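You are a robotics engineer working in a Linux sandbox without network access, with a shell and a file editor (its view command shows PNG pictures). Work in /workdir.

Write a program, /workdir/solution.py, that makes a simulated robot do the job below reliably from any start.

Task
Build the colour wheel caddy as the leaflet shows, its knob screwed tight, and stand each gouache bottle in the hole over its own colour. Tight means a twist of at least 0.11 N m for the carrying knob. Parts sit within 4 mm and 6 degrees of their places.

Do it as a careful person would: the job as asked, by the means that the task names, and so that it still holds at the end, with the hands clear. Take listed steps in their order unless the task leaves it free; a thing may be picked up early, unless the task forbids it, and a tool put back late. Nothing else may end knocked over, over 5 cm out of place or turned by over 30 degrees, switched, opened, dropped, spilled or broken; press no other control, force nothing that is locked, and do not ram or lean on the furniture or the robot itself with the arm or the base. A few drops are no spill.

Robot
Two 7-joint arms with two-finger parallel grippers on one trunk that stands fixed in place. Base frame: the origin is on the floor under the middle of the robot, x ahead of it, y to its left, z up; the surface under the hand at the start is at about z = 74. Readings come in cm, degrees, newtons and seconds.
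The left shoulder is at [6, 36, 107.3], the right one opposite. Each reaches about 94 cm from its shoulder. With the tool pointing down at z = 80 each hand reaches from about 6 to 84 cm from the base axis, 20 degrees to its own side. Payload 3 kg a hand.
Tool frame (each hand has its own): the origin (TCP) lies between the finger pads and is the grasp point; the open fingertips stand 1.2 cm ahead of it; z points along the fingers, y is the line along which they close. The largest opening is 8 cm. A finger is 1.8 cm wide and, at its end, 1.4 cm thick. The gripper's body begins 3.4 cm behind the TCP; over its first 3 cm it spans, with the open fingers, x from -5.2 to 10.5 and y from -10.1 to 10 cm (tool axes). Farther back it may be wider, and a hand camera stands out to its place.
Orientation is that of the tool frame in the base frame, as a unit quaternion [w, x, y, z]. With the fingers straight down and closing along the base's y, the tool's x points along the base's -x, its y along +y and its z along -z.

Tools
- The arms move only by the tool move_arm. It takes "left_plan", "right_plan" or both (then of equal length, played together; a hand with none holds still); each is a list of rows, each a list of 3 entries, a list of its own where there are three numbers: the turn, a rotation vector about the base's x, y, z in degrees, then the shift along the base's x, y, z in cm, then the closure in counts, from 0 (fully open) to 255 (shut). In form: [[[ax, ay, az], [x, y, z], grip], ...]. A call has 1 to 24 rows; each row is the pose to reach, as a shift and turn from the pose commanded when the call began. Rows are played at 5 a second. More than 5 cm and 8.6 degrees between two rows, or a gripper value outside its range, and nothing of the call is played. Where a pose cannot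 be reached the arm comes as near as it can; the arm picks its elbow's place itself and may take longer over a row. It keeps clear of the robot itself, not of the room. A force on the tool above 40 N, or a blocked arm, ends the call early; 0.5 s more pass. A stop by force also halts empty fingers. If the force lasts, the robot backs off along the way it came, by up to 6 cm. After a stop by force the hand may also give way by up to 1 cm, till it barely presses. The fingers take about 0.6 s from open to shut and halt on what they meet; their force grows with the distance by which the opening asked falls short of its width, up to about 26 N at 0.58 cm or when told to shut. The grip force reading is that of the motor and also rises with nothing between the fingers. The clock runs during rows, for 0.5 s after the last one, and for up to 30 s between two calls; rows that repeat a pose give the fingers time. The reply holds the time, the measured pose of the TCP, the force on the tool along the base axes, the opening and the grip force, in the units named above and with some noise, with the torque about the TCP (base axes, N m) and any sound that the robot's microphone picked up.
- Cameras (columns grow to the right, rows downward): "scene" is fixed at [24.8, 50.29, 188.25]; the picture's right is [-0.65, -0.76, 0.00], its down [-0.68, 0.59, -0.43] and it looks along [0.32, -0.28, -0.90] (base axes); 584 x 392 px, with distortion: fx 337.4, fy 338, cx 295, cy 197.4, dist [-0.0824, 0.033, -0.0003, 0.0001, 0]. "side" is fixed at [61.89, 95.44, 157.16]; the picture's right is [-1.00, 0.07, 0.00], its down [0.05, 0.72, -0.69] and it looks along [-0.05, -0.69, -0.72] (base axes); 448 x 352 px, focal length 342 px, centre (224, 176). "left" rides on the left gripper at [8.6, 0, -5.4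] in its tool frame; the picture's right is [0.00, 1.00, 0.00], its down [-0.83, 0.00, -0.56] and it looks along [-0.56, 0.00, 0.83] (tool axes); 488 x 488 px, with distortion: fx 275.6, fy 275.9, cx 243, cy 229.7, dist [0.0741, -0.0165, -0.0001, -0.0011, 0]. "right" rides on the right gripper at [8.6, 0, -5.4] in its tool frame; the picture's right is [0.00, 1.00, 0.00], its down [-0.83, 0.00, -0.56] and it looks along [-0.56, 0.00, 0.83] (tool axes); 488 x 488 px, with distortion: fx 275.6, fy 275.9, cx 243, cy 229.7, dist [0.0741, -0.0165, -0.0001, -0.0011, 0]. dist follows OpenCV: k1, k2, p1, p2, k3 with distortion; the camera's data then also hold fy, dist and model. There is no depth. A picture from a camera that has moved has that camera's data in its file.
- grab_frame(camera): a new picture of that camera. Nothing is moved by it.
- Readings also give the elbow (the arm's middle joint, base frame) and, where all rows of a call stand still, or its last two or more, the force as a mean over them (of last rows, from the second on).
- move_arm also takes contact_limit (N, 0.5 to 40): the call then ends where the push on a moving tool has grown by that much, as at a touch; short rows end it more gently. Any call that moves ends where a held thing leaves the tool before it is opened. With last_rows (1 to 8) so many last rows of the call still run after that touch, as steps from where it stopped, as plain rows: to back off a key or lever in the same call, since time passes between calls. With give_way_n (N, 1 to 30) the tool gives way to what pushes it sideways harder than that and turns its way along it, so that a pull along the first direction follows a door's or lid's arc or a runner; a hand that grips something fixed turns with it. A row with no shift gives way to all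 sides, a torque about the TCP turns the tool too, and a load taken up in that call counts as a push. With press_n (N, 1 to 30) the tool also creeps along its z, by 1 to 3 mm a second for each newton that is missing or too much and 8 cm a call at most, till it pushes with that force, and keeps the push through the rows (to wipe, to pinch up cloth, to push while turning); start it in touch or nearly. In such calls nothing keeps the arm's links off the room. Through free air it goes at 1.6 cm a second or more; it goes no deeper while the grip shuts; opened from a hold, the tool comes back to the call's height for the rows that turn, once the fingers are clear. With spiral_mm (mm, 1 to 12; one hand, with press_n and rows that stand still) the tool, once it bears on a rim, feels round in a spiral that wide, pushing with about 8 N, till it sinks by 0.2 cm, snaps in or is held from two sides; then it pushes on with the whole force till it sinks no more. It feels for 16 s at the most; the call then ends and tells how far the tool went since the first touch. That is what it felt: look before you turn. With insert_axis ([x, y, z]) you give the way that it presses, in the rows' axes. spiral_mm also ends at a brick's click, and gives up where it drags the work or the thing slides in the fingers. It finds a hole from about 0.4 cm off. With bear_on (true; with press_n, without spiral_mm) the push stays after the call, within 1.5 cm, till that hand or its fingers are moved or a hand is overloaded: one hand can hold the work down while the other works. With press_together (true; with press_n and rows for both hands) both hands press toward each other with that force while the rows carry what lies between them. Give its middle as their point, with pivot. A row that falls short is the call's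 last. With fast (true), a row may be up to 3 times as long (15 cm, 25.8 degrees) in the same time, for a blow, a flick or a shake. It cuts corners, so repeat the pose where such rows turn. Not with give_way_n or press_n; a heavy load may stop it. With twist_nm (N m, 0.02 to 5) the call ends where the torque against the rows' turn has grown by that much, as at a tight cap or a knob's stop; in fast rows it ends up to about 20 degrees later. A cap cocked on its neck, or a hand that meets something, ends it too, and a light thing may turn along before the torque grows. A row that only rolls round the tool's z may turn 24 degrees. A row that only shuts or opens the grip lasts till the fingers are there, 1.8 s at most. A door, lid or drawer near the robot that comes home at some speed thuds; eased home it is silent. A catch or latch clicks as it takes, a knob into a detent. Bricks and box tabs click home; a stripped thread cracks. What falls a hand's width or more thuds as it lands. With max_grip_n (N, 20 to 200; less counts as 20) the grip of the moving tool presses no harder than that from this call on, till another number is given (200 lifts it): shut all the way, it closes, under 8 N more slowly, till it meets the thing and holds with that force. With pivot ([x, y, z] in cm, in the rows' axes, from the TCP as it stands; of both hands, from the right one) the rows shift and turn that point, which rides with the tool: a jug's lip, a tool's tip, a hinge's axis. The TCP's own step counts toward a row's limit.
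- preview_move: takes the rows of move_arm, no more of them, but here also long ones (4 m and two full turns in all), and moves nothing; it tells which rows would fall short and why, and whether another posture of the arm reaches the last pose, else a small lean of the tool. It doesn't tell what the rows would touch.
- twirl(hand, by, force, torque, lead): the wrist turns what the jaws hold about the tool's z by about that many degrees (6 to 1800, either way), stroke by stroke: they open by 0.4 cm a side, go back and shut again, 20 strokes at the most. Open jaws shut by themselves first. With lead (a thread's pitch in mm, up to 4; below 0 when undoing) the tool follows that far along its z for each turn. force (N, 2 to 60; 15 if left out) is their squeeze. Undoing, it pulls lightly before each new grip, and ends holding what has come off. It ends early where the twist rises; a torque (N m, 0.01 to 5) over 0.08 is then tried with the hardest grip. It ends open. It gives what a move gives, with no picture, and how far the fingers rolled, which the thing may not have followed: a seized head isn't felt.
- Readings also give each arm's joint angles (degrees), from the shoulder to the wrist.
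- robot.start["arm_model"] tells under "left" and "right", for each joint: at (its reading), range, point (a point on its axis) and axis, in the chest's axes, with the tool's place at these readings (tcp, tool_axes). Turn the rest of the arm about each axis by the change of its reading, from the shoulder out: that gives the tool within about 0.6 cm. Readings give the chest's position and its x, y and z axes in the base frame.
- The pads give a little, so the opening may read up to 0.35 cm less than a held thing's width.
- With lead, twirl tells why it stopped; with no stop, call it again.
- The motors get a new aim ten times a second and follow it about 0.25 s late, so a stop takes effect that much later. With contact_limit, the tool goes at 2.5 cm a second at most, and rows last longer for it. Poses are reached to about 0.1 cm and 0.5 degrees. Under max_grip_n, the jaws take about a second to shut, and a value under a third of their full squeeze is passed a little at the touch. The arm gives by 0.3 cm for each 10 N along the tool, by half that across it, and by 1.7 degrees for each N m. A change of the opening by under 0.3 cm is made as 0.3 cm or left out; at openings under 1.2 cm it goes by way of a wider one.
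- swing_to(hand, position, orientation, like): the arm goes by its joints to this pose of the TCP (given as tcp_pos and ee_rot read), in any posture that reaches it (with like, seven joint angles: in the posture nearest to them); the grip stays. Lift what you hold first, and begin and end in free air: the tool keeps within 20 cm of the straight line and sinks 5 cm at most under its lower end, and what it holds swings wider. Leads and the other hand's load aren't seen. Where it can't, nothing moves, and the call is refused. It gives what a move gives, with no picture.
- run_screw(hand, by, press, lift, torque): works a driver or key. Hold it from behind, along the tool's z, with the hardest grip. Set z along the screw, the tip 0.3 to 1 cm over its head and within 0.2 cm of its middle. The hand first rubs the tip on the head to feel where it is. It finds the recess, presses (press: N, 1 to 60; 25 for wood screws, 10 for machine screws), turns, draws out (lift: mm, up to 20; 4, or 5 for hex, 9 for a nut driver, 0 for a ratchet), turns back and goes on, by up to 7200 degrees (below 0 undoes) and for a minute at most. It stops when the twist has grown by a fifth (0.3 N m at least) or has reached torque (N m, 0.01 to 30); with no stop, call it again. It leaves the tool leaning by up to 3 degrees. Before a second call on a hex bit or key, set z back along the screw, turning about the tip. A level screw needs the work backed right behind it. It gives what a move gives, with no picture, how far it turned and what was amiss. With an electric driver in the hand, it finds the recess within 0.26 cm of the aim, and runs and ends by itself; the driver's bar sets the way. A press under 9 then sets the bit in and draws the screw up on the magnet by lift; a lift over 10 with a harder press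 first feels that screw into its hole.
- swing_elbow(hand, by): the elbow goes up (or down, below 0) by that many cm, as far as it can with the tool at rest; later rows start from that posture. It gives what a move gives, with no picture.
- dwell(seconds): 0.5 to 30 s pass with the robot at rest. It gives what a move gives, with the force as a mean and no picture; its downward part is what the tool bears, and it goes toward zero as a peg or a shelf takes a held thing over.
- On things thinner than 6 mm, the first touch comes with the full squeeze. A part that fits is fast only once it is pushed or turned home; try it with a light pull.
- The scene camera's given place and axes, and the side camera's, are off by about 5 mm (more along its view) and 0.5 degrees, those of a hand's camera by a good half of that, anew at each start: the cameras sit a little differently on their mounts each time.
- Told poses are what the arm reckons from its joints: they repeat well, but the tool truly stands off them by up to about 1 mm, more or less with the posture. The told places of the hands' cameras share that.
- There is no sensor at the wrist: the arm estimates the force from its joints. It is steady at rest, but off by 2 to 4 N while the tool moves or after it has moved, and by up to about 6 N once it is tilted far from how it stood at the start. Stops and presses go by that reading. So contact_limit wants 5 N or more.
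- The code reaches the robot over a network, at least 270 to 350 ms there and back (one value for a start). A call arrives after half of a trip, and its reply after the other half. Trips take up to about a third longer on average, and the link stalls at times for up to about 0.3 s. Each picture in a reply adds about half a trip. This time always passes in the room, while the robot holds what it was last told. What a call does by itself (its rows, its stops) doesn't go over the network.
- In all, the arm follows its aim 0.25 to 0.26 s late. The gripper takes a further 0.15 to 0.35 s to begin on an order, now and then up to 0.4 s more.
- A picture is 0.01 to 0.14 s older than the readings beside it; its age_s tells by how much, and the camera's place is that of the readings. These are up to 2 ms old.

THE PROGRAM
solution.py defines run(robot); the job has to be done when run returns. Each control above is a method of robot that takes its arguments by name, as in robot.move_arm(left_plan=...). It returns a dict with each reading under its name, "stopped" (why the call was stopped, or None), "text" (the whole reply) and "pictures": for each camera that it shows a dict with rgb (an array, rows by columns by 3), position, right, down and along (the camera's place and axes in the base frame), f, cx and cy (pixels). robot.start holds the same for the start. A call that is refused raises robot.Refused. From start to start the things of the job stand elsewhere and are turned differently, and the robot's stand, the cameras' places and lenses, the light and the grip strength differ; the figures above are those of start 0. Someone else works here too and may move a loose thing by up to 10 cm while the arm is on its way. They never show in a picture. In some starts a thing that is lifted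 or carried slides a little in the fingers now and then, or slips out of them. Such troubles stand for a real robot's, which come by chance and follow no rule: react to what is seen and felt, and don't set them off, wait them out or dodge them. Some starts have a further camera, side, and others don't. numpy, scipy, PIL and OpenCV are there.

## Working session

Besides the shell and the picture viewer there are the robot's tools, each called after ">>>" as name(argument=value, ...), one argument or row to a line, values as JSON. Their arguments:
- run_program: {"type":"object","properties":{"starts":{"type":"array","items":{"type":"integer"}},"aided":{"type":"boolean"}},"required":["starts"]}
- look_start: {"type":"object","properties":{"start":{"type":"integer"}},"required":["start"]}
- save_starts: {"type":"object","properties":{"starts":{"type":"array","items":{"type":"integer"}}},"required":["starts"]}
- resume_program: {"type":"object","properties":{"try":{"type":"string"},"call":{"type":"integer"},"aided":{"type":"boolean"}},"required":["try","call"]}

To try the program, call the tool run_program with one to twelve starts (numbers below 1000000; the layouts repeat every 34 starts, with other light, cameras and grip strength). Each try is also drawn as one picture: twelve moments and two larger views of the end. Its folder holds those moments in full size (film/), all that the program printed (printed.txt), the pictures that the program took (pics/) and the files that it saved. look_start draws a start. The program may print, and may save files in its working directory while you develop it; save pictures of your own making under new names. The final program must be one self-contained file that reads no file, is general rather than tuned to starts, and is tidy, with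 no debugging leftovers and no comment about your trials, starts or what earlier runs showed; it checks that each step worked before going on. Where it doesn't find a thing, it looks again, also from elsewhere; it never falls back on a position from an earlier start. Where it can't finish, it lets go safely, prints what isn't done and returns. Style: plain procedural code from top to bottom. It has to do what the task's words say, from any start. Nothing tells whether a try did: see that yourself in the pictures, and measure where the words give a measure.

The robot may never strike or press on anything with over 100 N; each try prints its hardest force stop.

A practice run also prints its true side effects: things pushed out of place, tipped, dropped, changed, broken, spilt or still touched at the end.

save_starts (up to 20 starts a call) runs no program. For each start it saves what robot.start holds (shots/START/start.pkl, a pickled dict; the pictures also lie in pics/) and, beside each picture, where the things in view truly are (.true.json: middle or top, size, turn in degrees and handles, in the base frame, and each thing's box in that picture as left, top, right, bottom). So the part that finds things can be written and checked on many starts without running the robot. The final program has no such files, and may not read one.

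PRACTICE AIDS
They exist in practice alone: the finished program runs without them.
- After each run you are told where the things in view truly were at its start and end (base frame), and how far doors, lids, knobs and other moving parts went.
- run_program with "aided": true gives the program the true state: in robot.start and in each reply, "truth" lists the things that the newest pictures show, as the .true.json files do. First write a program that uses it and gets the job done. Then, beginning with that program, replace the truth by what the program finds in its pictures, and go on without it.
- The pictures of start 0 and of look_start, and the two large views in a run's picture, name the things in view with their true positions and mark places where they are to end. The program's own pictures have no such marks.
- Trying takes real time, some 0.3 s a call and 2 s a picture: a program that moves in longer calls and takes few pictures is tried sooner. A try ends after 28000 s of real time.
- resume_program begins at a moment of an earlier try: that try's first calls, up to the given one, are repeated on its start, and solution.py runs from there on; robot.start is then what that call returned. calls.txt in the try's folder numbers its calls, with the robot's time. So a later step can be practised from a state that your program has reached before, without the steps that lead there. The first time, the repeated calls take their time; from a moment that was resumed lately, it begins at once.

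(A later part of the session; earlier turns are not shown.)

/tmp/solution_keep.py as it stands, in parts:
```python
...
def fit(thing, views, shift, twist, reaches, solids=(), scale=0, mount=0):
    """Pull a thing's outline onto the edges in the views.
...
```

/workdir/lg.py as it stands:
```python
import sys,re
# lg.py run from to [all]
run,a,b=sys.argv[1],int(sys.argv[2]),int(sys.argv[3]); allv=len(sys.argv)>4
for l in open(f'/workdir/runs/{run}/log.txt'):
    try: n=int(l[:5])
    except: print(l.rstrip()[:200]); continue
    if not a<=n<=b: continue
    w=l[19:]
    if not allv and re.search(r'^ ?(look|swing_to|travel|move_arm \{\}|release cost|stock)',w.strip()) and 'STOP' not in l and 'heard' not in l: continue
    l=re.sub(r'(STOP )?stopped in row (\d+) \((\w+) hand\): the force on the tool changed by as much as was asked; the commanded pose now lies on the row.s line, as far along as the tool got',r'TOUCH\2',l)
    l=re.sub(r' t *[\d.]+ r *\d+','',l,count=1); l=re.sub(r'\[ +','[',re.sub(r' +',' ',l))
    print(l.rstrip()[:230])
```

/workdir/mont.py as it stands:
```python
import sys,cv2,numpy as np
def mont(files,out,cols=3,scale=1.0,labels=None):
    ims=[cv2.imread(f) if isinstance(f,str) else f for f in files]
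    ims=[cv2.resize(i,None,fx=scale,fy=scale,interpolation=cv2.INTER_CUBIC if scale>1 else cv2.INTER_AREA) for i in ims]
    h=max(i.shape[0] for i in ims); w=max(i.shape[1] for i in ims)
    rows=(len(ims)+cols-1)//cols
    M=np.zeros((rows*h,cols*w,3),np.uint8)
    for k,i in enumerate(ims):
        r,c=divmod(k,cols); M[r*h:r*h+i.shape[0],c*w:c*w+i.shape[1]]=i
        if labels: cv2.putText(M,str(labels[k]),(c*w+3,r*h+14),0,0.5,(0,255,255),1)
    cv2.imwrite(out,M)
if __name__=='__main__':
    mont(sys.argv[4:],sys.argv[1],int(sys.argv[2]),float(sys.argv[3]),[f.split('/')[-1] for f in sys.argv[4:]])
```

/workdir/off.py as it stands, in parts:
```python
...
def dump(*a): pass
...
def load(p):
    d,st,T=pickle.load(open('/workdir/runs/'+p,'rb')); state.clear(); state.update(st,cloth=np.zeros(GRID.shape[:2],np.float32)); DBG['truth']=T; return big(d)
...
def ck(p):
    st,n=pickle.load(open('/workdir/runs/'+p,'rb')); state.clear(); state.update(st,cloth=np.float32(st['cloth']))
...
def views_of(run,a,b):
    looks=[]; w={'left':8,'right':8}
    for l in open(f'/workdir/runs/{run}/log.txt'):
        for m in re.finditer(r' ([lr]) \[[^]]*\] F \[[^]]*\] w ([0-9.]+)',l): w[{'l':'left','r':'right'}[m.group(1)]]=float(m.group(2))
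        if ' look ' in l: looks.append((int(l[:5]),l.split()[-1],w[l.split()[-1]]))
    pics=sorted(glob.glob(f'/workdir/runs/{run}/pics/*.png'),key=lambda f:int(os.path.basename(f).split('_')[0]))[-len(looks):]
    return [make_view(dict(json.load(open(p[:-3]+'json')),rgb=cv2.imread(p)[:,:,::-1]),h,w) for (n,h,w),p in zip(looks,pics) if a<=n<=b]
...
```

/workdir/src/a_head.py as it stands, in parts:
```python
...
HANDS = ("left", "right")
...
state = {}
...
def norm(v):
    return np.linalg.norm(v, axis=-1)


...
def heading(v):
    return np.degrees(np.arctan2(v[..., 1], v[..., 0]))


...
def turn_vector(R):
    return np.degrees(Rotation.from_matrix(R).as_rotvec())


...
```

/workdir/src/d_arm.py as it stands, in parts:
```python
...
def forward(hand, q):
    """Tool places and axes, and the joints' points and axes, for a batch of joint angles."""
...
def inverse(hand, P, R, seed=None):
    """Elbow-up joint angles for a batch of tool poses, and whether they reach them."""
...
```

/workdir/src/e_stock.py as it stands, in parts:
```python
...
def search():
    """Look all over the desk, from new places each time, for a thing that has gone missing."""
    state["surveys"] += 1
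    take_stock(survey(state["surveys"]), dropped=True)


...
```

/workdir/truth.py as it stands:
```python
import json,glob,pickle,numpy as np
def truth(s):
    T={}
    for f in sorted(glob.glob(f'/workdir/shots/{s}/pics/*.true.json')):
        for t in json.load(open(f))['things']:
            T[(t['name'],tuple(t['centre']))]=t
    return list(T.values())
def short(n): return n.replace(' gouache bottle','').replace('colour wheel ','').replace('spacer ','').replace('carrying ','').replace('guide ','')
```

View /workdir/v/m.png

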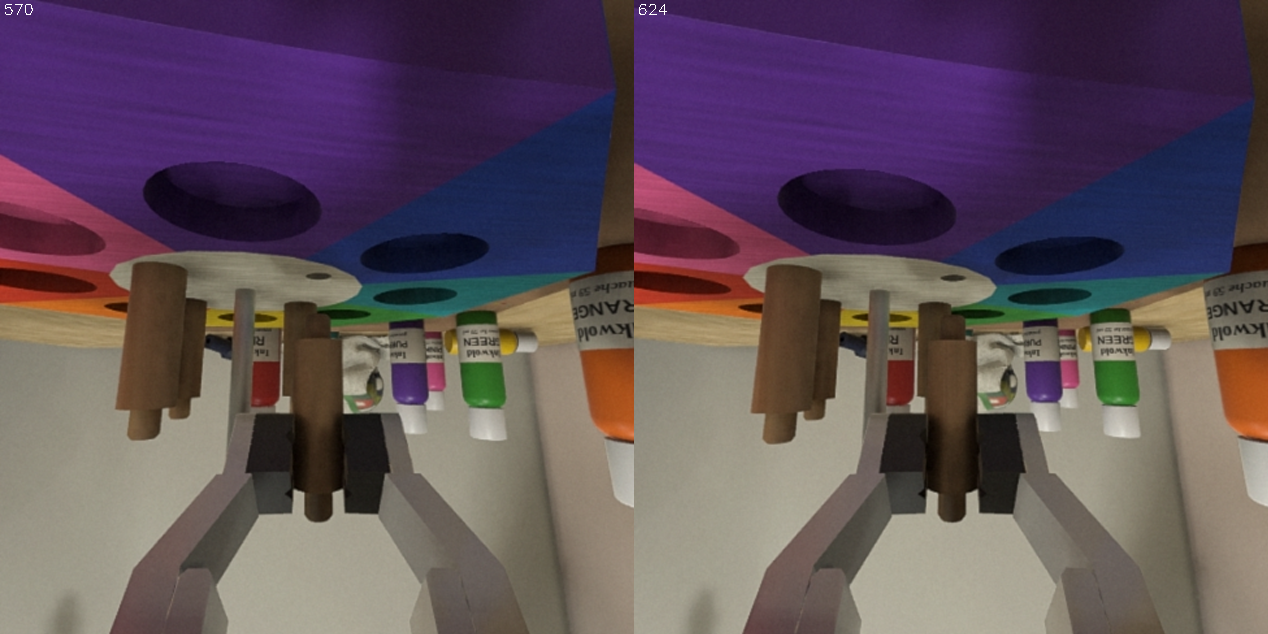

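```bash
cd /workdir && python3 lg.py 034_start138 0 246 | grep -E "PLAN|MISHAP| base |NOT SEAT|feel|calib|hold|at grip|seated" | sed -e 's/ tool \[[^]]*\]//' | cut -c1-190; python3 lg.py 034_start138 238 246 | cut -c1-200; grep -h calibrated runs/03[234]*/log.txt | sed -E 's/.*calibrated//' | awk '{print}' | sed -E 's/\[[^]]*\] score/score/; s/(0\.9[0-9]{3}|1\.0[0-9]{3})[0-9]*/\1/; s/tilt.*//' | head -40
```

```text
 29 calibrated left [64.56 4.53 76.86] score 0.79 [-0.13 -0.18 0.38 -0.47 -0.26 0.39] 0.9277360749121408 TRUE[colour e[-0.14 -0.17 0.18] tilt 0.0/0]
 40 calibrated right [64.65 4.68 76.67] score 0.95 [-0.29 -0.18 0.14 0. -0.17 0.32] 0.9277360749121408 TRUE[colour e[-0.05 -0.02 -0.01] tilt 0.0/0]
 86 PLAN pillar None [49.23 41.98 77.33] tilt 0 left ((4.5, 20, 0, 1.8), (0)) cost 1.6 pillar 2 [66.82 2.41 75.93] 0.0
 94 at grip [-0. 0.01 0. ] 0.82 TRUE[spacer e[0.01 -0.18 0.17] tilt 0.0/0] tcp err [0.01 -0.01 -0.01]
 99 hold pillar same 0.97 TRUE[spacer e[0.1 -0.1 0.16] tilt 0.3/1]
 103 hold pillar same 0.61 TRUE[spacer e[-0.07 -0.12 0.12] tilt 0.0/1]
 103 hold pillar 0.03 [0.02 -0.01 -0.01] turn [-0.3 0.06 -0.11] score 0.80/0.65 gain 0.05/0.03 TRUE[spacer e[-0.07 -0.12 0.12] tilt 0.0/1]
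 103 base [-0.11 -0.2 0.13] -0.15 score 0.94 259 TRUE[colour e[-0.16 -0.22 0.12] tilt 0.0/0]
 106 hold pillar same 0.59 TRUE[spacer e[-0.06 -0.16 0.09] tilt 0.5/1]
 106 hold pillar 0.04 [0.02 -0.02 -0.01] turn [-0.36 0.01 -0.13] score 0.73/0.65 gain 0.00/-0.11 TRUE[spacer e[-0.06 -0.16 0.09] tilt 0.5/1]
 106 base [-0. 0.04 0.01] 0.01 score 0.92 226 TRUE[colour e[-0.17 -0.19 0.13] tilt 0.0/0]
 110 feel [0. 0. 0.] at [-0.01 -0.02 0.67] [-2.4, 0.7, -0.4]
 114 feel [0.04 0.06 0. ] at [0.05 0.07 -0.05] [-1.9, -0.1, 0.0]
 120 base [0. -0.03 0.01] -0.06 score 0.91 544 TRUE[colour e[-0.17 -0.22 0.14] tilt 0.0/0]
 120 seated? pillar 2 [-0.01 -0.02 -0. ] tilt 0.4 score 0.77 104 TRUE[spacer e[-0.11 -0.21 0.18] tilt 0.4/0]
 120 PLAN pillar None [47.14 35.24 76.72] tilt 0 left ((4.5, 30, 0, 1.8), (0)) cost 1.3 pillar 1 [62.25 2.32 76.08] 0.0
 128 at grip [-0.03 0.02 0.06] 0.74 TRUE[spacer e[0.05 -0.25 0.1 ] tilt 0.0/0] tcp err [-0.05 -0. -0.05]
 133 hold pillar same 0.96 TRUE[spacer e[0.03 -0.11 0.13] tilt 0.0/1]
 137 hold pillar same 0.46 TRUE[spacer e[-0.03 -0.18 0.01] tilt 0.1/1]
 137 hold pillar 0.04 [-0.03 -0. 0.02] turn [0.23 0.07 0.14] score 0.81/0.70 gain 0.11/0.07 TRUE[spacer e[-0.03 -0.18 0.01] tilt 0.1/1]
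 137 base [-0.07 0.07 -0.06] 0.04 score 0.91 231 TRUE[colour e[-0.23 -0.14 0.08] tilt 0.0/0]
 140 hold pillar same 0.48 TRUE[spacer e[-0.12 -0.14 0.11] tilt 0.3/0]
 140 hold pillar 0.03 [-0.01 -0.01 0.01] turn [0.27 0.15 0.15] score 0.82/0.70 gain 0.13/0.10 TRUE[spacer e[-0.12 -0.14 0.11] tilt 0.3/0]
 140 base [-0.03 0.03 0.02] 0.03 score 0.87 222 TRUE[colour e[-0.26 -0.12 0.09] tilt 0.0/0]
 144 feel [0. 0. 0.] at [0.05 -0.02 0.66] [-4.2, 0.4, -0.2]
 148 feel [-0.04 0. 0. ] at [-0.02 -0.06 0.65] [-3.9, -1.0, 0.0]
 152 feel [0.02 0.06 0. ] at [0.05 0.06 0.65] [-3.3, 0.2, -0.2]
 156 feel [-0.06 0.04 0. ] at [-0.04 0.04 0.65] [-2.8, -1.3, -0.6]
 160 feel [-0.1 -0.04 0. ] at [-0.06 -0.07 0.64] [-3.4, -1.2, -0.7]
 164 feel [-0.02 0.12 0. ] at [0.03 0.1 0.66] [-3.6, -0.7, -0.9]
 168 feel [0.06 -0.1 0. ] at [0.04 -0.11 0.66] [-3.8, -0.9, -1.0]
 173 feel [0.12 0. 0. ] at [0.13 0.03 -0.09] [-4.4, -0.2, -0.4]
 179 base [0.02 -0.05 0.02] -0.04 score 0.89 484 TRUE[colour e[-0.24 -0.17 0.11] tilt 0.0/0]
 179 seated? pillar 1 [-0.02 0.03 -0.01] tilt 0.3 score 0.76 104 TRUE[spacer e[-0.24 -0.11 0.15] tilt 0.3/0]
 179 PLAN pillar None [46.68 0.43 76.81] tilt 0 left ((4.5, -30, 0, 1.8), (285)) cost 1.0 pillar 4 [62.3 6.81 76.06] 0.0
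 187 at grip [-0.01 0. 0. ] 0.65 TRUE[spacer e[-0.1 0.02 0.07] tilt 0.0/0] tcp err [-0.04 -0.04 0.03]
 192 hold pillar same 0.90 TRUE[spacer e[-0.03 0.03 0.08] tilt 0.5/1]
 196 hold pillar same 0.83 TRUE[spacer e[-0.03 0.07 0.05] tilt 0.4/1]
 196 base [0.07 0.2 -0.01] 0.38 score 0.89 233 TRUE[colour e[-0.17 0.03 0.1 ] tilt 0.0/0]
 199 hold pillar same 0.91 TRUE[spacer e[-0.1 -0. -0.04] tilt 0.4/1]
 199 base [-0.04 -0.02 -0.04] -0.02 score 0.84 227 TRUE[colour e[-0.21 0.02 0.07] tilt 0.0/0]
 203 feel [0. 0. 0.] at [0.07 0.03 -0.12] [-1.8, 0.5, 0.5]
 209 base [0.09 -0.04 0.04] -0.02 score 0.80 423 TRUE[colour e[-0.12 -0.02 0.1 ] tilt 0.0/0]
 209 seated? pillar 4 [-0.05 -0.04 -0.03] tilt 0.3 score 0.66 98 TRUE[spacer e[-0.05 -0.09 0.12] tilt 0.3/0]
 209 PLAN pillar None [46.74 29.05 76.72] tilt 0 left ((4.5, 30, 0, 1.8), (345)) cost 1.3 pillar 3 [66.84 6.86 76.05] 0.0
 217 at grip [-0.03 0.01 0.12] 0.76 TRUE[spacer e[-0. -0.22 0.09] tilt 0.0/0] tcp err [-0.04 0.03 -0.04]
 222 hold pillar same 0.97 TRUE[spacer e[0.06 -0.12 0.07] tilt 0.1/1]
 226 hold pillar same 0.51 TRUE[spacer e[-0. -0.15 0.17] tilt 0.1/1]
 226 hold pillar 0.05 [0.03 -0. -0.02] turn [-0.28 -0.08 -0.16] score 0.83/0.74 gain 0.05/0.04 TRUE[spacer e[-0. -0.15 0.17] tilt 0.1/1]
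 226 base [0.11 -0.2 0.08] -0.38 score 0.97 207 TRUE[colour e[-0.02 -0.22 0.18] tilt 0.0/0]
 229 hold pillar same 0.57 TRUE[spacer e[0.04 -0.12 0.15] tilt 0.1/1]
 229 hold pillar 0.06 [0.04 -0. -0.04] turn [-0.21 -0.21 -0.12] score 0.78/0.74 gain -0.03/0.00 TRUE[spacer e[0.04 -0.12 0.15] tilt 0.1/1]
 229 base [0.01 -0.01 -0.01] 0.02 score 0.96 193 TRUE[colour e[-0.01 -0.23 0.18] tilt 0.0/0]
 233 feel [0. 0. 0.] at [-0.02 0. 0.59] [-0.4, 2.7, 0.8]
 237 feel [0.06 -0.04 0. ] at [0.08 -0.07 0.65] [-0.1, 1.7, 0.8]
 241 feel [0.06 0.04 0. ] at [0.03 0.04 0.62] [-0.7, 1.9, 0.6]
 244 MISHAP the pillar has slipped out of the fingers at call 244
 240 move_arm {'contact_limit': 6} l [67.04, 6.68, 80.79] F [-0.3, 2.0, 1.2] w 1.32 TOUCH7
 241 move_arm {'contact_limit': 6} l [67.06, 6.7, 80.82] F [-0.7, 1.9, 0.6] w 1.32 TOUCH3
 241 feel [0.06 0.04 0. ] at [0.03 0.04 0.62] tool [0.04 0.03] [-0.7, 1.9, 0.6]
 243 move_arm {} l [67.01, 6.62, 81.2] F [-0.1, 1.2, 0.7] w 0.0 STOP stopped in row 1 (left hand): the held thing left the tool; the commanded pose is now the measured one
 244 move_arm {'contact_limit': 6} l [67.08, 6.54, 79.51] F [0.0, 1.2, 0.2] w 0.0
 244 MISHAP the pillar has slipped out of the fingers at call 244
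 244 CHECKPOINT ['pillar 4']
 left score 0.97 [ 0.41  0.12 -0.41 -0.23  0.03  0.18] 1.0042 TRUE[colour e[-0.02 -0.04 -0.02] 
 right score 0.95 [ 0.44  0.13 -0.04 -0.1   0.14 -0.03] 1.0042 TRUE[colour e[ 0.01 -0.07  0.05] 
 left score 0.97 [ 0.28  0.02 -0.34 -0.06 -0.23  0.12] 0.9944 TRUE[colour e[ 0.   -0.05  0.07] 
 right score 0.93 [ 0.4   0.17 -0.58 -0.39 -0.34 -0.12] 0.9944 TRUE[colour e[ 0.01 -0.07  0.01] 
 left score 0.95 [ 0.21  0.3  -0.2  -0.07  0.27 -0.01] 0.9361 TRUE[colour e[ 0.01 -0.02 -0.01] 
 right score 0.94 [-0.32 -0.2   0.59 -0.14  0.02 -0.24] 0.9361 TRUE[colour e[ 0.1  -0.08 -0.04] 
 left score 0.94 [-0.33  0.15  0.18  0.18 -0.13 -0.1 ] 0.9997 TRUE[colour e[-0.06  0.06  0.01] 
 right score 0.94 [ 0.12  0.11 -0.38  0.1  -0.27  0.11] 0.9997 TRUE[colour e[-0.01  0.04  0.01] 
 left score 0.95 [-0.67 -0.11  0.52  0.36 -0.14  0.07] 0.9415 TRUE[colour e[ 0.03 -0.03  0.07] 
 right score 0.95 [-0.47  0.01  0.22 -0.04  0.04  0.26] 0.9415 TRUE[colour e[-0.   -0.08 -0.01] 
 left score 0.94 [-0.25 -0.17  0.1   0.04 -0.23  0.  ] 0.9652 TRUE[colour e[-0.01  0.02  0.02] 
 right score 0.95 [ 0.02  0.15  0.26 -0.1   0.01 -0.29] 0.9652 TRUE[colour e[-0.06  0.04  0.02] 
 left score 0.94 [-0.24  0.3   0.13 -0.11 -0.1  -0.32] 0.9492 TRUE[colour e[ 0.06 -0.02  0.02] 
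 right score 0.89 [-0.1  -0.    0.31 -0.2   0.11  0.06] 0.9492 TRUE[colour e[ 0.02 -0.04 -0.15] 
 left score 0.97 [-0.45  0.15  0.19 -0.05 -0.09  0.03] 0.9350 TRUE[colour e[-0.03 -0.05 -0.  ] 
 right score 0.97 [ 0.13 -0.09  0.23 -0.1  -0.13 -0.03] 0.9350 TRUE[colour e[-0.02 -0.06  0.02] 
 left score 0.95 [ 0.19 -0.29 -0.18 -0.01 -0.03 -0.24] 0.9957 TRUE[colour e[ 0.1   0.08 -0.09] 
 right score 0.95 [ 0.1   0.06  0.56 -0.18 -0.01 -0.01] 0.9957 TRUE[colour e[ 0.12  0.01 -0.15] 
 left score 0.95 [-0.36 -0.34  0.42 -0.28 -0.18  0.12] 0.9322 TRUE[colour e[ 0.04 -0.02  0.03] 
 right score 0.86 [ 0.23 -0.01 -0.17 -0.2   0.13 -0.23] 0.9322 TRUE[colour e[ 0.06 -0.    0.03] 
 left score 0.95 [-0.19  0.07  0.15  0.25 -0.2  -0.07] 0.9781 TRUE[colour e[ 0.03  0.08 -0.1 ] 
 right score 0.90 [ 0.09  0.1   0.29  0.25 -0.13 -0.11] 0.9781 TRUE[colour e[ 0.01  0.04 -0.09] 
 left score 0.96 [ 0.12 -0.04  0.06 -0.45  0.15 -0.1 ] 0.9850 TRUE[colour e[0.05 0.   0.05] 
 right score 0.96 [-0.4   0.17  0.44 -0.03 -0.3   0.04] 0.9850 TRUE[colour e[ 0.07  0.   -0.  ] 
 left score 0.95 [ 0.75  0.07 -0.72 -0.25 -0.   -0.21] 0.9860 TRUE[colour e[0.01 0.04 0.04] 
 right score 0.87 [0.15 0.01 0.39 0.21 0.1  0.14] 0.9860 TRUE[colour e[ 0.11 -0.   -0.15] 
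 left score 0.97 [-0.08 -0.09  0.31  0.01 -0.03 -0.05] 0.9977 TRUE[colour e[ 0.02  0.01 -0.  ] 
 right score 0.96 [ 0.09 -0.21  0.38  0.14 -0.18  0.28] 0.9977 TRUE[colour e[ 0.04 -0.11 -0.01] 
 left score 0.96 [ 0.43 -0.14 -0.42 -0.01 -0.14  0.21] 0.9288 TRUE[colour e[-0.05  0.03 -0.04] 
 right score 0.90 [-0.14  0.22 -0.19 -0.05 -0.07  0.15] 0.9288 TRUE[colour e[-0.04  0.06 -0.07] 
 left score 0.95 [ 0.4  -0.22 -0.26  0.35 -0.15 -0.  ] 1.0020 TRUE[colour e[ 0.01  0.05 -0.11] 
 right score 0.95 [-0.51  0.13  0.37 -0.36  0.22  0.54] 1.0020 TRUE[colour e[-0.01  0.03 -0.05] 
 left score 0.93 [-0.37 -0.22  0.41 -0.23  0.13  0.09] 0.9640 TRUE[colour e[ 0.01 -0.03 -0.04] 
 right score 0.96 [ 0.02  0.07  0.14 -0.17 -0.26  0.13] 0.9640 TRUE[colour e[-0.03 -0.04 -0.1 ] 
 left score 0.96 [ 0.03  0.27  0.33 -0.23  0.34  0.04] 0.9991 TRUE[colour e[ 0.    0.07 -0.04] 
 right score 0.95 [-0.11  0.3   0.29  0.25 -0.14  0.01] 0.9991 TRUE[colour e[0.01 0.04 0.  ] 
 left score 0.93 [ 0.45 -0.12 -0.28  0.26  0.07 -0.28] 0.9417 TRUE[colour e[-0.06  0.05 -0.08] 
 right score 0.96 [ 0.    0.08  0.28 -0.16 -0.06  0.27] 0.9417 TRUE[colour e[-0.06  0.03  0.  ] 
 left score 0.90 [ 0.05 -0.06  0.17 -0.04  0.05 -0.15] 0.9497 TRUE[colour e[-0.07  0.01  0.  ] 
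 right score 0.90 [-0.08 -0.05 -0.21 -0.05 -0.14 -0.07] 0.9497 TRUE[colour e[-0.05 -0.01 -0.08] 
```

```bash
cd /workdir && grep -H calibrated runs/0[23]*/log.txt | sed -E 's/runs.([^/]*).*calibrated (left|right).*score ([0-9.]*).*TRUE(.*) tilt.*/\3 \1 \2 \4/' | sort | head -12; cat > t43.py <<'E'
from off import *
run=sys.argv[1]
ck(run+'/'+sorted(f for f in os.listdir('runs/'+run) if f.startswith('c_'))[1])
print(state['eye'],state['scale'],state['base']['c'])
V=views_of(run,0,42)
for v in V:
    a=fit(state['base'],[v],.001,0,(2,)); b=fit(state['base'],[v],[1,1,.01],[0,0,5],(10,6,4,2,1.5))
    print(v['hand'],v['P'],'%.2f %.2f'%(a['score'],b['score']),b['seen'],b['c']-state['base']['c'],'%.2f'%(heading(b['R'][:,0])-heading(state['base']['R'][:,0])))
E
python3 t43.py 034_start138
```

```text
0.71 025_start1 right [colour e[-0.11 -0.09  0.33]
0.79 034_start138 left [colour e[-0.14 -0.17  0.18]
0.85 034_start145 left [colour e[-0.15  0.01  0.16]
0.86 027_start44 right [colour e[-0.12  0.07  0.11]
0.86 027_start67 right [colour e[-0.11  0.07 -0.05]
0.86 032_start54 right [colour e[ 0.06 -0.    0.03]
0.87 022_start28 left [colour e[ 0.16  0.07 -0.04]
0.87 023_start28 left [colour e[0.14 0.08 0.05]
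0.87 033_start130 right [colour e[ 0.11 -0.   -0.15]
0.88 025_start26 right [colour e[0.03 0.08 0.  ]
0.88 025_start28 left [colour e[0.15 0.07 0.01]
0.88 026_start12 right [colour e[ 0.08 -0.07  0.04]
{'left': array([-0.13, -0.18,  0.38, -0.47, -0.26,  0.39]), 'right': array([-0.29, -0.18,  0.14,  0.  , -0.17,  0.32])} 0.9277360749121408 [64.65  4.68 76.67]
left [ 46.04  42.05 103.02] 0.34 0.96 77 [ 0.07 -0.29  0.  ] -0.33
left [ 66.02  42.02 103.03] 0.14 0.00 0 [ 0.08 -0.46  0.  ] 0.01
left [ 65.98  17.99 103.09] 0.33 0.91 295 [-0.04 -0.25  0.  ] -0.17
left [ 48.02  10.   103.04] 0.48 0.91 292 [ 0.03 -0.22  0.  ] -0.18
right [ 48.01 -10.02 103.09] 0.94 0.95 248 [-0.03  0.    0.  ] 0.00
right [ 66.03  -6.03 103.11] 0.96 0.97 296 [ 0.01 -0.01  0.  ] 0.01
right [ 65.99 -30.11 103.08] 0.95 1.00 19 [-0.01 -0.03 -0.  ] 0.08
right [ 46.   -30.02 103.08] 0.94 0.95 103 [-0.03 -0.01  0.  ] 0.15
left [64.15  4.58 94.67] 0.25 0.76 288 [-0.15 -0.13  0.  ] -0.24
left [70.89 15.73 98.8 ] 0.21 0.65 294 [-0.08 -0.41  0.  ] -0.21
left [64.57  4.36 94.7 ] 0.29 0.74 290 [-0.06 -0.19  0.  ] -0.09
left [53.32 11.06 98.8 ] 0.71 0.83 295 [ 0.1 -0.   0. ] 0.09
left [64.57  4.89 94.69] 0.51 0.81 291 [-0.04 -0.1   0.  ] -0.13
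right [64.74  4.46 94.71] 0.95 0.97 290 [0.01 0.01 0.  ] 0.02
right [53.28 -2.03 98.85] 0.93 0.97 290 [-0.03  0.02 -0.  ] 0.04
right [64.61  4.71 94.68] 0.95 0.97 296 [ 0.01 -0.01 -0.  ] 0.00
right [71.1  -6.79 98.85] 0.95 0.96 292 [-0.01  0.    0.  ] -0.02
right [64.43  4.41 94.68] 0.96 0.97 287 [-0.01  0.01  0.  ] -0.01
```

```bash
cd /workdir && cat > t44.py <<'E'
from off import *
for run in sys.argv[1:]:
    ck(run+'/'+sorted(f for f in os.listdir('runs/'+run) if f.startswith('c_'))[1])
    V=views_of(run,0,42); b0=state['base']; print(run,b0['c'])
    for h in HANDS:
        vs=[v for v in V if v['hand']==h]
        b=b0
        for k in range(3):
            b=fit(b,vs,2,[0,0,5],(10,6,4,2,1.5,1.5),scale=.05*(h=='left'),mount=[.5]*3+[.6]*3)
            print(h,b['c'],'%.2f'%b['score'],state['eye'][h],'%.4f'%state['scale'],[round(float(fit(b,[v],.001,0,(2,))['score']),2) for v in vs])
E
python3 t44.py 034_start138 025_start1 034_start145 027_start44 032_start54
```

```text
034_start138 [64.65  4.68 76.67]
left [64.56  4.53 76.84] 0.79 [-0.12 -0.18  0.41 -0.49 -0.29  0.4 ] 0.9275 [0.94, 0.0, 0.96, 0.92, 0.91, 0.45, 0.95, 0.36, 0.94]
left [64.56  4.53 76.84] 0.79 [-0.12 -0.18  0.41 -0.49 -0.29  0.4 ] 0.9276 [0.94, 0.0, 0.96, 0.92, 0.91, 0.44, 0.95, 0.36, 0.94]
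left [64.56  4.53 76.84] 0.79 [-0.12 -0.18  0.41 -0.49 -0.29  0.4 ] 0.9276 [0.94, 0.0, 0.96, 0.92, 0.91, 0.45, 0.95, 0.36, 0.94]
right [64.65  4.68 76.67] 0.95 [-0.29 -0.18  0.14 -0.01 -0.16  0.33] 0.9276 [0.94, 0.95, 0.94, 0.94, 0.95, 0.93, 0.95, 0.95, 0.96]
right [64.65  4.68 76.67] 0.95 [-0.29 -0.18  0.14 -0.01 -0.16  0.33] 0.9276 [0.94, 0.95, 0.94, 0.94, 0.95, 0.93, 0.95, 0.95, 0.96]
right [64.65  4.68 76.67] 0.95 [-0.29 -0.18  0.14 -0.01 -0.16  0.33] 0.9276 [0.94, 0.95, 0.94, 0.94, 0.95, 0.93, 0.95, 0.95, 0.96]
025_start1 [72.54  5.01 76.68]
left [72.52  5.01 76.63] 0.93 [-0.65 -0.2   0.39 -0.45  0.06 -0.04] 0.9992 [0.94, 0.97, 0.96, 0.94, 0.96, 0.89, 0.96, 0.86, 0.95]
left [72.52  5.01 76.63] 0.93 [-0.65 -0.2   0.39 -0.45  0.06 -0.04] 0.9992 [0.94, 0.96, 0.96, 0.94, 0.96, 0.89, 0.96, 0.86, 0.95]
left [72.52  5.01 76.63] 0.93 [-0.65 -0.2   0.39 -0.45  0.06 -0.04] 0.9992 [0.94, 0.96, 0.96, 0.94, 0.96, 0.89, 0.96, 0.86, 0.95]
right [72.4   4.91 77.04] 0.73 [-0.04  0.57 -0.03  0.47 -0.6   0.16] 0.9992 [0.92, 0.92, 0.85, 0.92, 0.89, 0.27, 0.94, 0.31, 0.82]
right [72.4   4.91 77.04] 0.72 [-0.04  0.57 -0.03  0.48 -0.61  0.16] 0.9992 [0.93, 0.92, 0.86, 0.92, 0.89, 0.26, 0.94, 0.31, 0.82]
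right [72.4   4.91 77.04] 0.73 [-0.04  0.57 -0.03  0.48 -0.61  0.16] 0.9992 [0.93, 0.93, 0.87, 0.92, 0.89, 0.26, 0.94, 0.3, 0.82]
034_start145 [68.47  6.36 77.31]
left [68.35  6.31 77.51] 0.85 [ 0.49  0.01 -0.82 -0.39 -0.26  0.37] 0.9597 [0.83, 0.88, 0.97, 0.93, 0.94, 0.82, 0.97, 0.35, 0.95]
left [68.35  6.31 77.51] 0.85 [ 0.49  0.01 -0.83 -0.4  -0.26  0.37] 0.9598 [0.84, 0.88, 0.97, 0.93, 0.94, 0.82, 0.97, 0.35, 0.95]
left [68.35  6.31 77.52] 0.85 [ 0.49  0.01 -0.83 -0.4  -0.26  0.37] 0.9598 [0.83, 0.88, 0.97, 0.93, 0.94, 0.82, 0.97, 0.34, 0.94]
right [68.47  6.36 77.32] 0.93 [ 0.4  -0.1  -0.18  0.19  0.06 -0.22] 0.9598 [0.91, 0.94, 0.81, 0.93, 0.94, 0.93, 0.93, 0.94, 0.94]
right [68.47  6.36 77.32] 0.93 [ 0.4  -0.1  -0.18  0.2   0.06 -0.22] 0.9598 [0.91, 0.94, 0.81, 0.92, 0.94, 0.93, 0.93, 0.94, 0.94]
right [68.47  6.36 77.32] 0.93 [ 0.4  -0.1  -0.18  0.2   0.06 -0.22] 0.9598 [0.91, 0.94, 0.81, 0.93, 0.94, 0.93, 0.93, 0.94, 0.94]
027_start44 [76.48 11.77 76.03]
left [76.47 11.72 75.87] 0.94 [-0.33  0.23  0.51  0.06  0.02 -0.19] 0.9550 [0.94, 0.96, 0.96, 0.95, 0.95, 0.9, 0.96, 0.92, 0.94]
left [76.47 11.72 75.87] 0.94 [-0.33  0.23  0.51  0.06  0.02 -0.19] 0.9550 [0.94, 0.95, 0.96, 0.95, 0.95, 0.9, 0.96, 0.92, 0.94]
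left [76.47 11.72 75.87] 0.94 [-0.33  0.23  0.51  0.06  0.02 -0.19] 0.9551 [0.94, 0.96, 0.96, 0.95, 0.95, 0.9, 0.96, 0.92, 0.94]
right [76.48 11.77 76.03] 0.86 [ 0.23 -0.07 -0.31 -0.14  0.25  0.29] 0.9551 [0.91, 0.91, 0.52, 0.85, 0.87, 0.89, 0.81, 0.79, 0.9]
right [76.48 11.77 76.03] 0.86 [ 0.23 -0.07 -0.31 -0.14  0.24  0.29] 0.9551 [0.9, 0.91, 0.52, 0.84, 0.87, 0.89, 0.81, 0.79, 0.9]
right [76.48 11.77 76.03] 0.86 [ 0.23 -0.07 -0.31 -0.14  0.25  0.29] 0.9551 [0.91, 0.91, 0.47, 0.85, 0.87, 0.89, 0.81, 0.79, 0.9]
032_start54 [70.36 18.3  76.4 ]
left [70.33 18.28 76.4 ] 0.94 [-0.35 -0.33  0.43 -0.26 -0.21  0.14] 0.9321 [0.92, 0.94, 0.94, 0.94, 0.95, 0.94, 0.93, 0.95, 0.96]
left [70.33 18.28 76.4 ] 0.94 [-0.35 -0.33  0.43 -0.25 -0.21  0.14] 0.9321 [0.92, 0.94, 0.94, 0.94, 0.95, 0.94, 0.93, 0.95, 0.96]
left [70.33 18.28 76.4 ] 0.94 [-0.35 -0.33  0.43 -0.25 -0.21  0.14] 0.9321 [0.92, 0.94, 0.94, 0.94, 0.95, 0.94, 0.93, 0.95, 0.96]
right [70.36 18.3  76.41] 0.86 [ 0.22 -0.   -0.17 -0.19  0.14 -0.25] 0.9321 [0.87, 0.88, 0.0, 0.0, 0.89, 0.88, 0.82, 0.8, 0.89]
right [70.36 18.3  76.42] 0.86 [ 0.22 -0.   -0.18 -0.19  0.14 -0.25] 0.9321 [0.86, 0.88, 0.0, 0.0, 0.89, 0.88, 0.82, 0.79, 0.9]
right [70.36 18.3  76.41] 0.86 [ 0.22 -0.   -0.18 -0.19  0.14 -0.25] 0.9321 [0.87, 0.88, 0.0, 0.0, 0.89, 0.88, 0.82, 0.8, 0.89]
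```

```bash
cd /workdir && cat > t44.py <<'E'
from off import *
for run,h in [('034_start138','left'),('025_start1','right'),('034_start145','left'),('034_start145','right')]:
    ck(run+'/'+sorted(f for f in os.listdir('runs/'+run) if f.startswith('c_'))[1])
    V=views_of(run,0,42); b0=state['base']; print(run,b0['c'])
    vs=[v for v in V if v['hand']==h]
    for R in [(10,6,4,2,1.5,1.5),(10,10,10,10)]:
        b=fit(b0,vs,2,[0,0,5],R,scale=.05*(h=='left'),mount=[.5]*3+[.6]*3)
        print(h,b['c'],'%.2f'%b['score'],state['eye'][h],'%.4f'%state['scale'],[round(float(fit(b,[v],.001,0,(2,))['score']),2) for v in vs])
    for v in vs:
        t=fit(b,[v],2,5,(6,4,3,2,2)); print('  ',v['P'],v['R'][:,2],'%.2f'%t['score'],t['seen'],t['c']-b['c'],turn_vector(t['R']@b['R'].T))
    b=fit(b0,vs,2,[1,1,5],(10,6,4,2,1.5,1.5),scale=.05*(h=='left'),mount=[.5]*3+[.6]*3)
    print('TILT',h,b['c'],b['R'][:,2]*57.3,'%.2f'%b['score'],state['eye'][h],'%.4f'%state['scale'],[round(float(fit(b,[v],.001,0,(2,))['score']),2) for v in vs])
E
python3 t44.py; python3 lg.py 034_start138 17 30 all | cut -c1-170
```

```text
034_start138 [64.65  4.68 76.67]
left [64.56  4.53 76.84] 0.79 [-0.12 -0.18  0.41 -0.49 -0.29  0.4 ] 0.9275 [0.94, 0.0, 0.96, 0.92, 0.91, 0.45, 0.95, 0.36, 0.94]
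left [64.57  4.53 76.79] 0.75 [-0.16 -0.08  0.6  -0.18 -0.31  0.37] 0.9237 [0.8, 0.0, 0.87, 0.8, 0.89, 0.59, 0.91, 0.48, 0.92]
   [ 46.04  42.05 103.02] [-0.17  0.   -0.99] 0.98 77 [-0.03  0.14  0.15] [-0.14 -0.25 -0.08]
   [ 66.02  42.02 103.03] [-0.17  0.   -0.99] 0.00 0 [0. 0. 0.] [0. 0. 0.]
   [ 65.98  17.99 103.09] [-0.17 -0.   -0.99] 0.98 295 [ 0.01 -0.01  0.07] [-0.25 -0.09 -0.01]
   [ 48.02  10.   103.04] [-0.17  0.   -0.98] 0.96 292 [-0.15 -0.03  0.09] [-0.19 -0.02 -0.03]
   [64.15  4.58 94.67] [-0.  0. -1.] 0.97 288 [-0.03  0.03 -0.05] [-0.44  0.42  0.06]
   [70.89 15.73 98.8 ] [-0.22 -0.37 -0.91] 0.95 295 [ 0.1  -0.01  0.12] [-0.61  0.05  0.06]
   [64.57  4.36 94.7 ] [-0. -0. -1.] 0.97 289 [-0.02  0.   -0.03] [-0.35 -0.01  0.07]
   [53.32 11.06 98.8 ] [ 0.37 -0.21 -0.91] 0.95 295 [0.02 0.18 0.01] [-0.09 -0.05  0.2 ]
   [64.57  4.89 94.69] [ 0.  0. -1.] 0.97 290 [ 0.02  0.01 -0.05] [-0.12  0.24  0.08]
TILT left [64.56  4.53 76.85] [ 0.09  0.22 57.3 ] 0.80 [-0.14 -0.16  0.44 -0.43 -0.28  0.42] 0.9260 [0.94, 0.0, 0.96, 0.88, 0.94, 0.48, 0.95, 0.36, 0.95]
025_start1 [72.54  5.01 76.68]
right [72.4   4.91 77.04] 0.73 [-0.04  0.57 -0.02  0.46 -0.6   0.16] 0.9990 [0.92, 0.93, 0.86, 0.92, 0.89, 0.26, 0.94, 0.3, 0.82]
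right [72.41  4.91 76.99] 0.65 [-0.13  0.45  0.05  0.08 -0.42  0.26] 0.9990 [0.81, 0.82, 0.4, 0.74, 0.87, 0.29, 0.83, 0.38, 0.84]
   [ 48.   -10.05 103.09] [-0.17  0.   -0.98] 0.98 176 [ 0.04  0.02 -0.16] [-0.07  0.5  -0.09]
   [ 66.06  -6.   103.07] [-0.17  0.   -0.99] 0.98 290 [ 0.03  0.1  -0.08] [0.   0.47 0.02]
   [ 66.08 -29.99 103.15] [-0.17  0.   -0.99] 0.99 64 [0.14 0.19 0.01] [ 0.07  0.22 -0.02]
   [ 46.04 -29.97 103.12] [-0.17  0.   -0.99] 0.97 101 [0.11 0.05 0.01] [ 0.06  0.37 -0.14]
   [72.65  4.89 94.76] [ 0.   -0.01 -1.  ] 0.98 282 [ 0.01  0.02 -0.03] [-0.09  0.75 -0.08]
   [61.01 -1.71 98.88] [ 0.37  0.21 -0.91] 0.97 293 [ 0.1  -0.29 -0.13] [-0.28  0.23 -0.51]
   [72.52  5.12 94.68] [ 0.  0. -1.] 0.97 284 [-0.04  0.   -0.06] [ 0.27  0.06 -0.05]
   [72.58 -8.35 98.89] [ 0.    0.42 -0.91] 0.97 292 [0.18 0.02 0.1 ] [ 0.46 -0.11 -0.24]
   [72.39  4.98 94.73] [-0. -0. -1.] 0.98 286 [-0.01 -0.04 -0.03] [ 0.65  0.68 -0.11]
TILT right [72.4   4.91 77.01] [ 0.38  0.09 57.3 ] 0.74 [-0.05  0.55  0.    0.4  -0.58  0.17] 0.9990 [0.93, 0.94, 0.79, 0.97, 0.95, 0.27, 0.91, 0.3, 0.86]
034_start145 [68.47  6.36 77.31]
left [68.35  6.31 77.51] 0.85 [ 0.49  0.01 -0.82 -0.39 -0.26  0.37] 0.9597 [0.83, 0.88, 0.97, 0.93, 0.94, 0.82, 0.97, 0.35, 0.95]
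left [68.34  6.31 77.33] 0.82 [ 0.49  0.04 -0.59 -0.3  -0.31  0.35] 0.9583 [0.74, 0.85, 0.96, 0.9, 0.93, 0.65, 0.97, 0.61, 0.93]
   [ 46.15  41.99 103.1 ] [-0.17  0.   -0.99] 0.92 108 [ 0.06 -0.02  0.08] [-0.23 -0.22  0.1 ]
   [ 66.04  42.01 103.04] [-0.17  0.   -0.99] 0.99 31 [0.03 0.1  0.1 ] [-0.14  0.07  0.03]
   [ 66.09  18.08 103.06] [-0.17  0.   -0.99] 0.97 295 [-0.01 -0.01  0.04] [ 0.11  0.1  -0.03]
   [ 48.08  10.17 103.03] [-0.17  0.   -0.99] 0.96 290 [-0.15 -0.    0.11] [0.2  0.13 0.04]
   [68.61  6.19 94.73] [-0.  0. -1.] 0.96 295 [ 0.    0.02 -0.01] [-0.19  0.37  0.06]
   [75.43 17.86 98.79] [-0.21 -0.37 -0.91] 0.95 292 [ 0.03 -0.05  0.1 ] [-0.37  0.11 -0.01]
   [68.71  6.11 94.69] [ 0.  0. -1.] 0.98 288 [ 0.01 -0.01 -0.02] [-0.   -0.06  0.05]
   [56.95 12.91 98.81] [ 0.37 -0.21 -0.91] 0.96 291 [-0.02  0.11 -0.05] [0.06 0.03 0.18]
   [68.73  6.22 94.66] [-0.  0. -1.] 0.97 295 [ 0.03 -0.   -0.02] [0.22 0.37 0.06]
TILT left [68.35  6.31 77.49] [ 0.18 -0.03 57.3 ] 0.85 [ 0.49  0.01 -0.82 -0.39 -0.25  0.36] 0.9601 [0.83, 0.91, 0.97, 0.93, 0.95, 0.82, 0.97, 0.36, 0.96]
034_start145 [68.47  6.36 77.31]
right [68.47  6.36 77.32] 0.93 [ 0.4  -0.11 -0.17  0.19  0.05 -0.22] 0.9592 [0.91, 0.94, 0.75, 0.92, 0.94, 0.93, 0.93, 0.94, 0.94]
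right [68.48  6.36 77.33] 0.90 [ 0.41 -0.11 -0.17  0.19  0.03 -0.23] 0.9592 [0.91, 0.94, 0.77, 0.92, 0.94, 0.93, 0.93, 0.94, 0.94]
   [ 47.99 -10.03 103.09] [-0.17 -0.   -0.99] 0.95 206 [-0.11 -0.07  0.12] [ 0.07 -0.16 -0.01]
   [ 66.02  -6.03 103.12] [-0.17 -0.   -0.98] 0.96 295 [-0.03 -0.04  0.09] [ 0.1  -0.16  0.03]
   [ 66.04 -30.09 103.07] [-0.17  0.   -0.99] 0.98 26 [-0.04 -0.17  0.13] [ 0.19 -0.42 -0.09]
   [ 46.02 -30.04 103.08] [-0.17 -0.   -0.99] 0.95 97 [-0.04 -0.05  0.07] [ 0.1  -0.36 -0.14]
   [68.67  6.11 94.66] [ 0. -0. -1.] 0.96 295 [ 0.01  0.01 -0.02] [ 0.05 -0.14  0.02]
   [57.55  0.04 98.87] [ 0.37  0.21 -0.91] 0.95 290 [-0.04 -0.    0.04] [ 0.06 -0.06 -0.01]
   [68.4   6.7  94.68] [-0.  0. -1.] 0.96 293 [ 0.02 -0.01 -0.01] [ 0.06 -0.05 -0.  ]
   [74.58 -4.48 98.84] [-0.21  0.37 -0.91] 0.95 289 [ 0.02 -0.03  0.05] [ 0.1  -0.07 -0.02]
   [67.97  6.15 94.65] [-0.  0. -1.] 0.96 288 [-0.02 -0.01 -0.  ] [-0.07 -0.01 -0.  ]
TILT right [68.47  6.35 77.34] [-0.16 -0.16 57.3 ] 0.94 [ 0.41 -0.1  -0.18  0.21  0.03 -0.23] 0.9592 [0.92, 0.95, 0.82, 0.94, 0.94, 0.94, 0.93, 0.94, 0.94]
 17 swing_to {'hand': 'right'} r [45.95, -29.97, 102.98] F [0.3, -1.6, -0.9] w 7.99
 18 look right
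 18 travel right [30. -38. 134.] level 13.5 detour 0 room 2.8 q [-5. -49. 0. 120. -0. 109. -5.]
 19 swing_to {'hand': 'right'}
 19 travel left [64.2 4.62 94.6 ] level 13.5 detour 0 room 2.8 q [28. 27. -0. 100. -0. 53. -152.]
 20 swing_to {'hand': 'left'} l [64.21, 4.63, 94.57] F [-0.6, 0.8, 0.5] w 7.99
 21 look left
 21 travel left [70.89 15.76 98.74] level 13.5 detour 0 room 2.8 q [11. 32. 0. 85. 25. 73. -118.]
 22 swing_to {'hand': 'left'} l [70.9, 15.82, 98.73] F [1.0, 1.5, 0.3] w 7.99
 23 look left
 23 travel left [64.58 4.4 94.6 ] level 13.5 detour 0 room 2.8 q [28. 28. 0. 99. -0. 54. -32.]
 24 swing_to {'hand': 'left'} l [64.56, 4.39, 94.61] F [0.4, 0.6, 0.3] w 7.99
 25 look left
 25 travel left [53.31 11.05 98.74] level 13.5 detour 0 room 2.8 q [28. -3. 0. 145. 4. 13. -5.]
 26 swing_to {'hand': 'left'} l [53.31, 11.05, 98.74] F [0.4, 0.0, 1.0] w 7.99
 27 look left
 27 travel left [64.58 4.83 94.6 ] level 13.5 detour 0 room 2.8 q [28. 27. -0. 99. -0. 53. 88.]
 28 swing_to {'hand': 'left'} l [64.58, 4.86, 94.63] F [-0.1, 0.4, -0.5] w 7.99
 29 look left
 29 calibrated left [64.56 4.53 76.86] score 0.79 [-0.13 -0.18 0.38 -0.47 -0.26 0.39] 0.9277360749121408 TRUE[colour e[-0.14 -0.17 0.18] tilt 0.0/0]
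 29 travel left [30. 38. 134.] level 13.5 detour 0 room 2.8 q [-5. -49. 0. 120. 0. 109. -5.]
 30 swing_to {'hand': 'left'}
 30 travel right [64.72 4.44 94.6 ] level 13.5 detour 0 room 2.8 q [35. 36. -0. 85. -0. 59. 65.]
```

```bash
cd /workdir && cat > feelstat.py <<'E'
import glob,collections,re,sys
import numpy as np
R=collections.defaultdict(list); B=[]; CS=collections.defaultdict(list)
for r in sorted(glob.glob('runs/%s*/log.txt'%sys.argv[1])):
    cur=None; cal={}
    for l in open(r):
        m=re.search(r'calibrated (\w+).*score ([0-9.]+)',l)
        if m: cal[m[1]]=float(m[2])
        m=re.search(r' PLAN (\w+) .* (left|right) \(\(([0-9.]+), (-?\d+)',l)
        if m: cur=[m[1],int(m[4]),0,cal.get(m[2],0)]; R[(m[1],int(m[4]) if m[1]=='pillar' else 0)].append(cur)
        if m and m[1]=='pillar': CS[min(int(cur[3]*50)/50,.96)].append(cur)
        if ' feel ' in l and cur: cur[2]+=1
        m=re.search(r' base \[.*score ([0-9.]+) (\d+) TRUE\[colour e\[([^]]*)\]',l)
        if m: B.append((float(m[1]),int(m[2]),np.linalg.norm([float(x) for x in m[3].split()]),r[5:-8],l[:5]))
for k in sorted(R):
    n=[c[2] for c in R[k] if c[2]]
    if n: print(k,len(n),'mean %.2f'%np.mean(n),np.bincount(n)[1:])
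for k in sorted(CS):
    n=[c[2] for c in CS[k] if c[2]]
    if n: print('cal',k,len(n),'mean %.2f'%np.mean(n),np.bincount(n)[1:])
if len(sys.argv)>2:
    for lo in np.arange(0,.75,.05):
        b=[x for x in B if lo<=x[0]<lo+.05]; print('%.2f'%lo,'good',sum(x[2]<.4 for x in b),'bad',sum(x[2]>=.4 for x in b),[(x[3],x[4],round(float(x[2]),1)) for x in b if x[2]>=.4][:2] if lo>.3 else '')
E
python3 feelstat.py '0[23]' b
```

```text
('bottle', 0) 529 mean 1.12 [520   5   0   0   0   0   0   0   0   1   0   0   0   0   0   0   1   2]
('knob', 0) 74 mean 1.39 [63  6  1  0  3  0  0  0  0  1]
('pillar', -48) 2 mean 1.00 [2]
('pillar', -44) 16 mean 1.75 [12  2  1  0  0  0  0  0  1]
('pillar', -30) 91 mean 1.14 [87  2  1  0  0  0  0  0  0  1]
('pillar', -20) 39 mean 1.03 [38  1]
('pillar', 0) 1 mean 2.00 [0 1]
('pillar', 10) 10 mean 1.40 [8 1 0 1]
('pillar', 20) 34 mean 1.59 [20  9  4  1]
('pillar', 30) 172 mean 1.43 [135  21   8   4   1   1   0   1   0   1]
('pillar', 42) 5 mean 1.00 [5]
('pillar', 55) 1 mean 1.00 [1]
('pillar', 65) 8 mean 8.12 [3 0 0 0 1 2 0 0 0 0 0 0 0 0 0 0 0 1 0 0 0 0 0 0 0 0 1]
('plate', 0) 77 mean 1.38 [67  6  3  0  0  0  0  0  0  0  0  0  0  0  0  0  0  1]
cal 0.0 4 mean 1.50 [3 0 1]
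cal 0.7 1 mean 1.00 [1]
cal 0.78 7 mean 3.71 [2 2 1 0 0 0 0 1 1]
cal 0.84 4 mean 3.25 [2 0 0 0 1 1]
cal 0.86 7 mean 1.14 [6 1]
cal 0.88 10 mean 1.50 [6 3 1]
cal 0.9 44 mean 1.05 [42  2]
cal 0.92 35 mean 1.06 [33  2]
cal 0.94 148 mean 1.80 [113  17   7   4   1   2   0   0   0   2   0   0   0   0   0   0   0   1
   0   0   0   0   0   0   0   0   1]
cal 0.96 119 mean 1.20 [103  10   4   2]
0.00 good 0 bad 0 
0.05 good 0 bad 0 
0.10 good 0 bad 2 
0.15 good 0 bad 0 
0.20 good 0 bad 1 
0.25 good 0 bad 0 
0.30 good 0 bad 1 [('028_start31', ' 238 ', 0.6)]
0.35 good 0 bad 0 []
0.40 good 0 bad 0 []
0.45 good 17 bad 0 []
0.50 good 101 bad 0 []
0.55 good 10 bad 1 [('025_start1', ' 358 ', 0.4)]
0.60 good 34 bad 4 [('025_start1', ' 203 ', 0.4), ('025_start1', ' 340 ', 0.4)]
0.65 good 62 bad 5 [('025_start1', ' 183 ', 0.4), ('025_start1', ' 186 ', 0.5)]
0.70 good 105 bad 0 []
```

```bash
cd /workdir && cat > t45.py <<'E'
from off import *
D={}
for d in sorted(glob.glob('runs/02[5-9]*')+glob.glob('runs/03*')):
    run=d[5:]
    if not glob.glob(d+'/d_survey*'): continue
    L=open(d+'/log.txt').read().split('\n')
    n=[int(l[:5]) for l in L if 'calibrated' in l]
    if len(n)!=2: continue
    _,st,T=pickle.load(open(glob.glob(d+'/d_survey*')[0],'rb')); state.clear(); state.update(st)
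    try: V=views_of(run,0,n[1])
    except Exception as e: print(run,e); continue
    tb=[t for t in T if 'base' in t['name']][0]
    out=dict(eye=dict(st['eye']),scale=st['scale'],true=np.array(tb['centre']),size=tb['size'],base=st['base'],views=[])
    state['eye']={h:np.zeros(6) for h in HANDS}; state['calibrated']={h:False for h in HANDS}; state['scale']=.97
    for v in V:
        t=fit(st['base'],[v],2,5,(10,6,4,3,2,1.5,1.5))
        q=inverse(v['hand'],v['P'][None],v['R'][None])[0]; _,_,pts,ax=forward(v['hand'],q)
        out['views'].append(dict(hand=v['hand'],P=v['P'],R=v['R'],c=t['c'],Rb=t['R'],score=t['score'],seen=t['seen'],pts=pts[0],ax=ax[0],q=q[0]))
    D[run]=out
pickle.dump(D,open('caldata.pkl','wb')); print(len(D))
E
time python3 t45.py
```

```text
81
real	1m10.193s
user	0m54.380s
sys	0m2.006s
```

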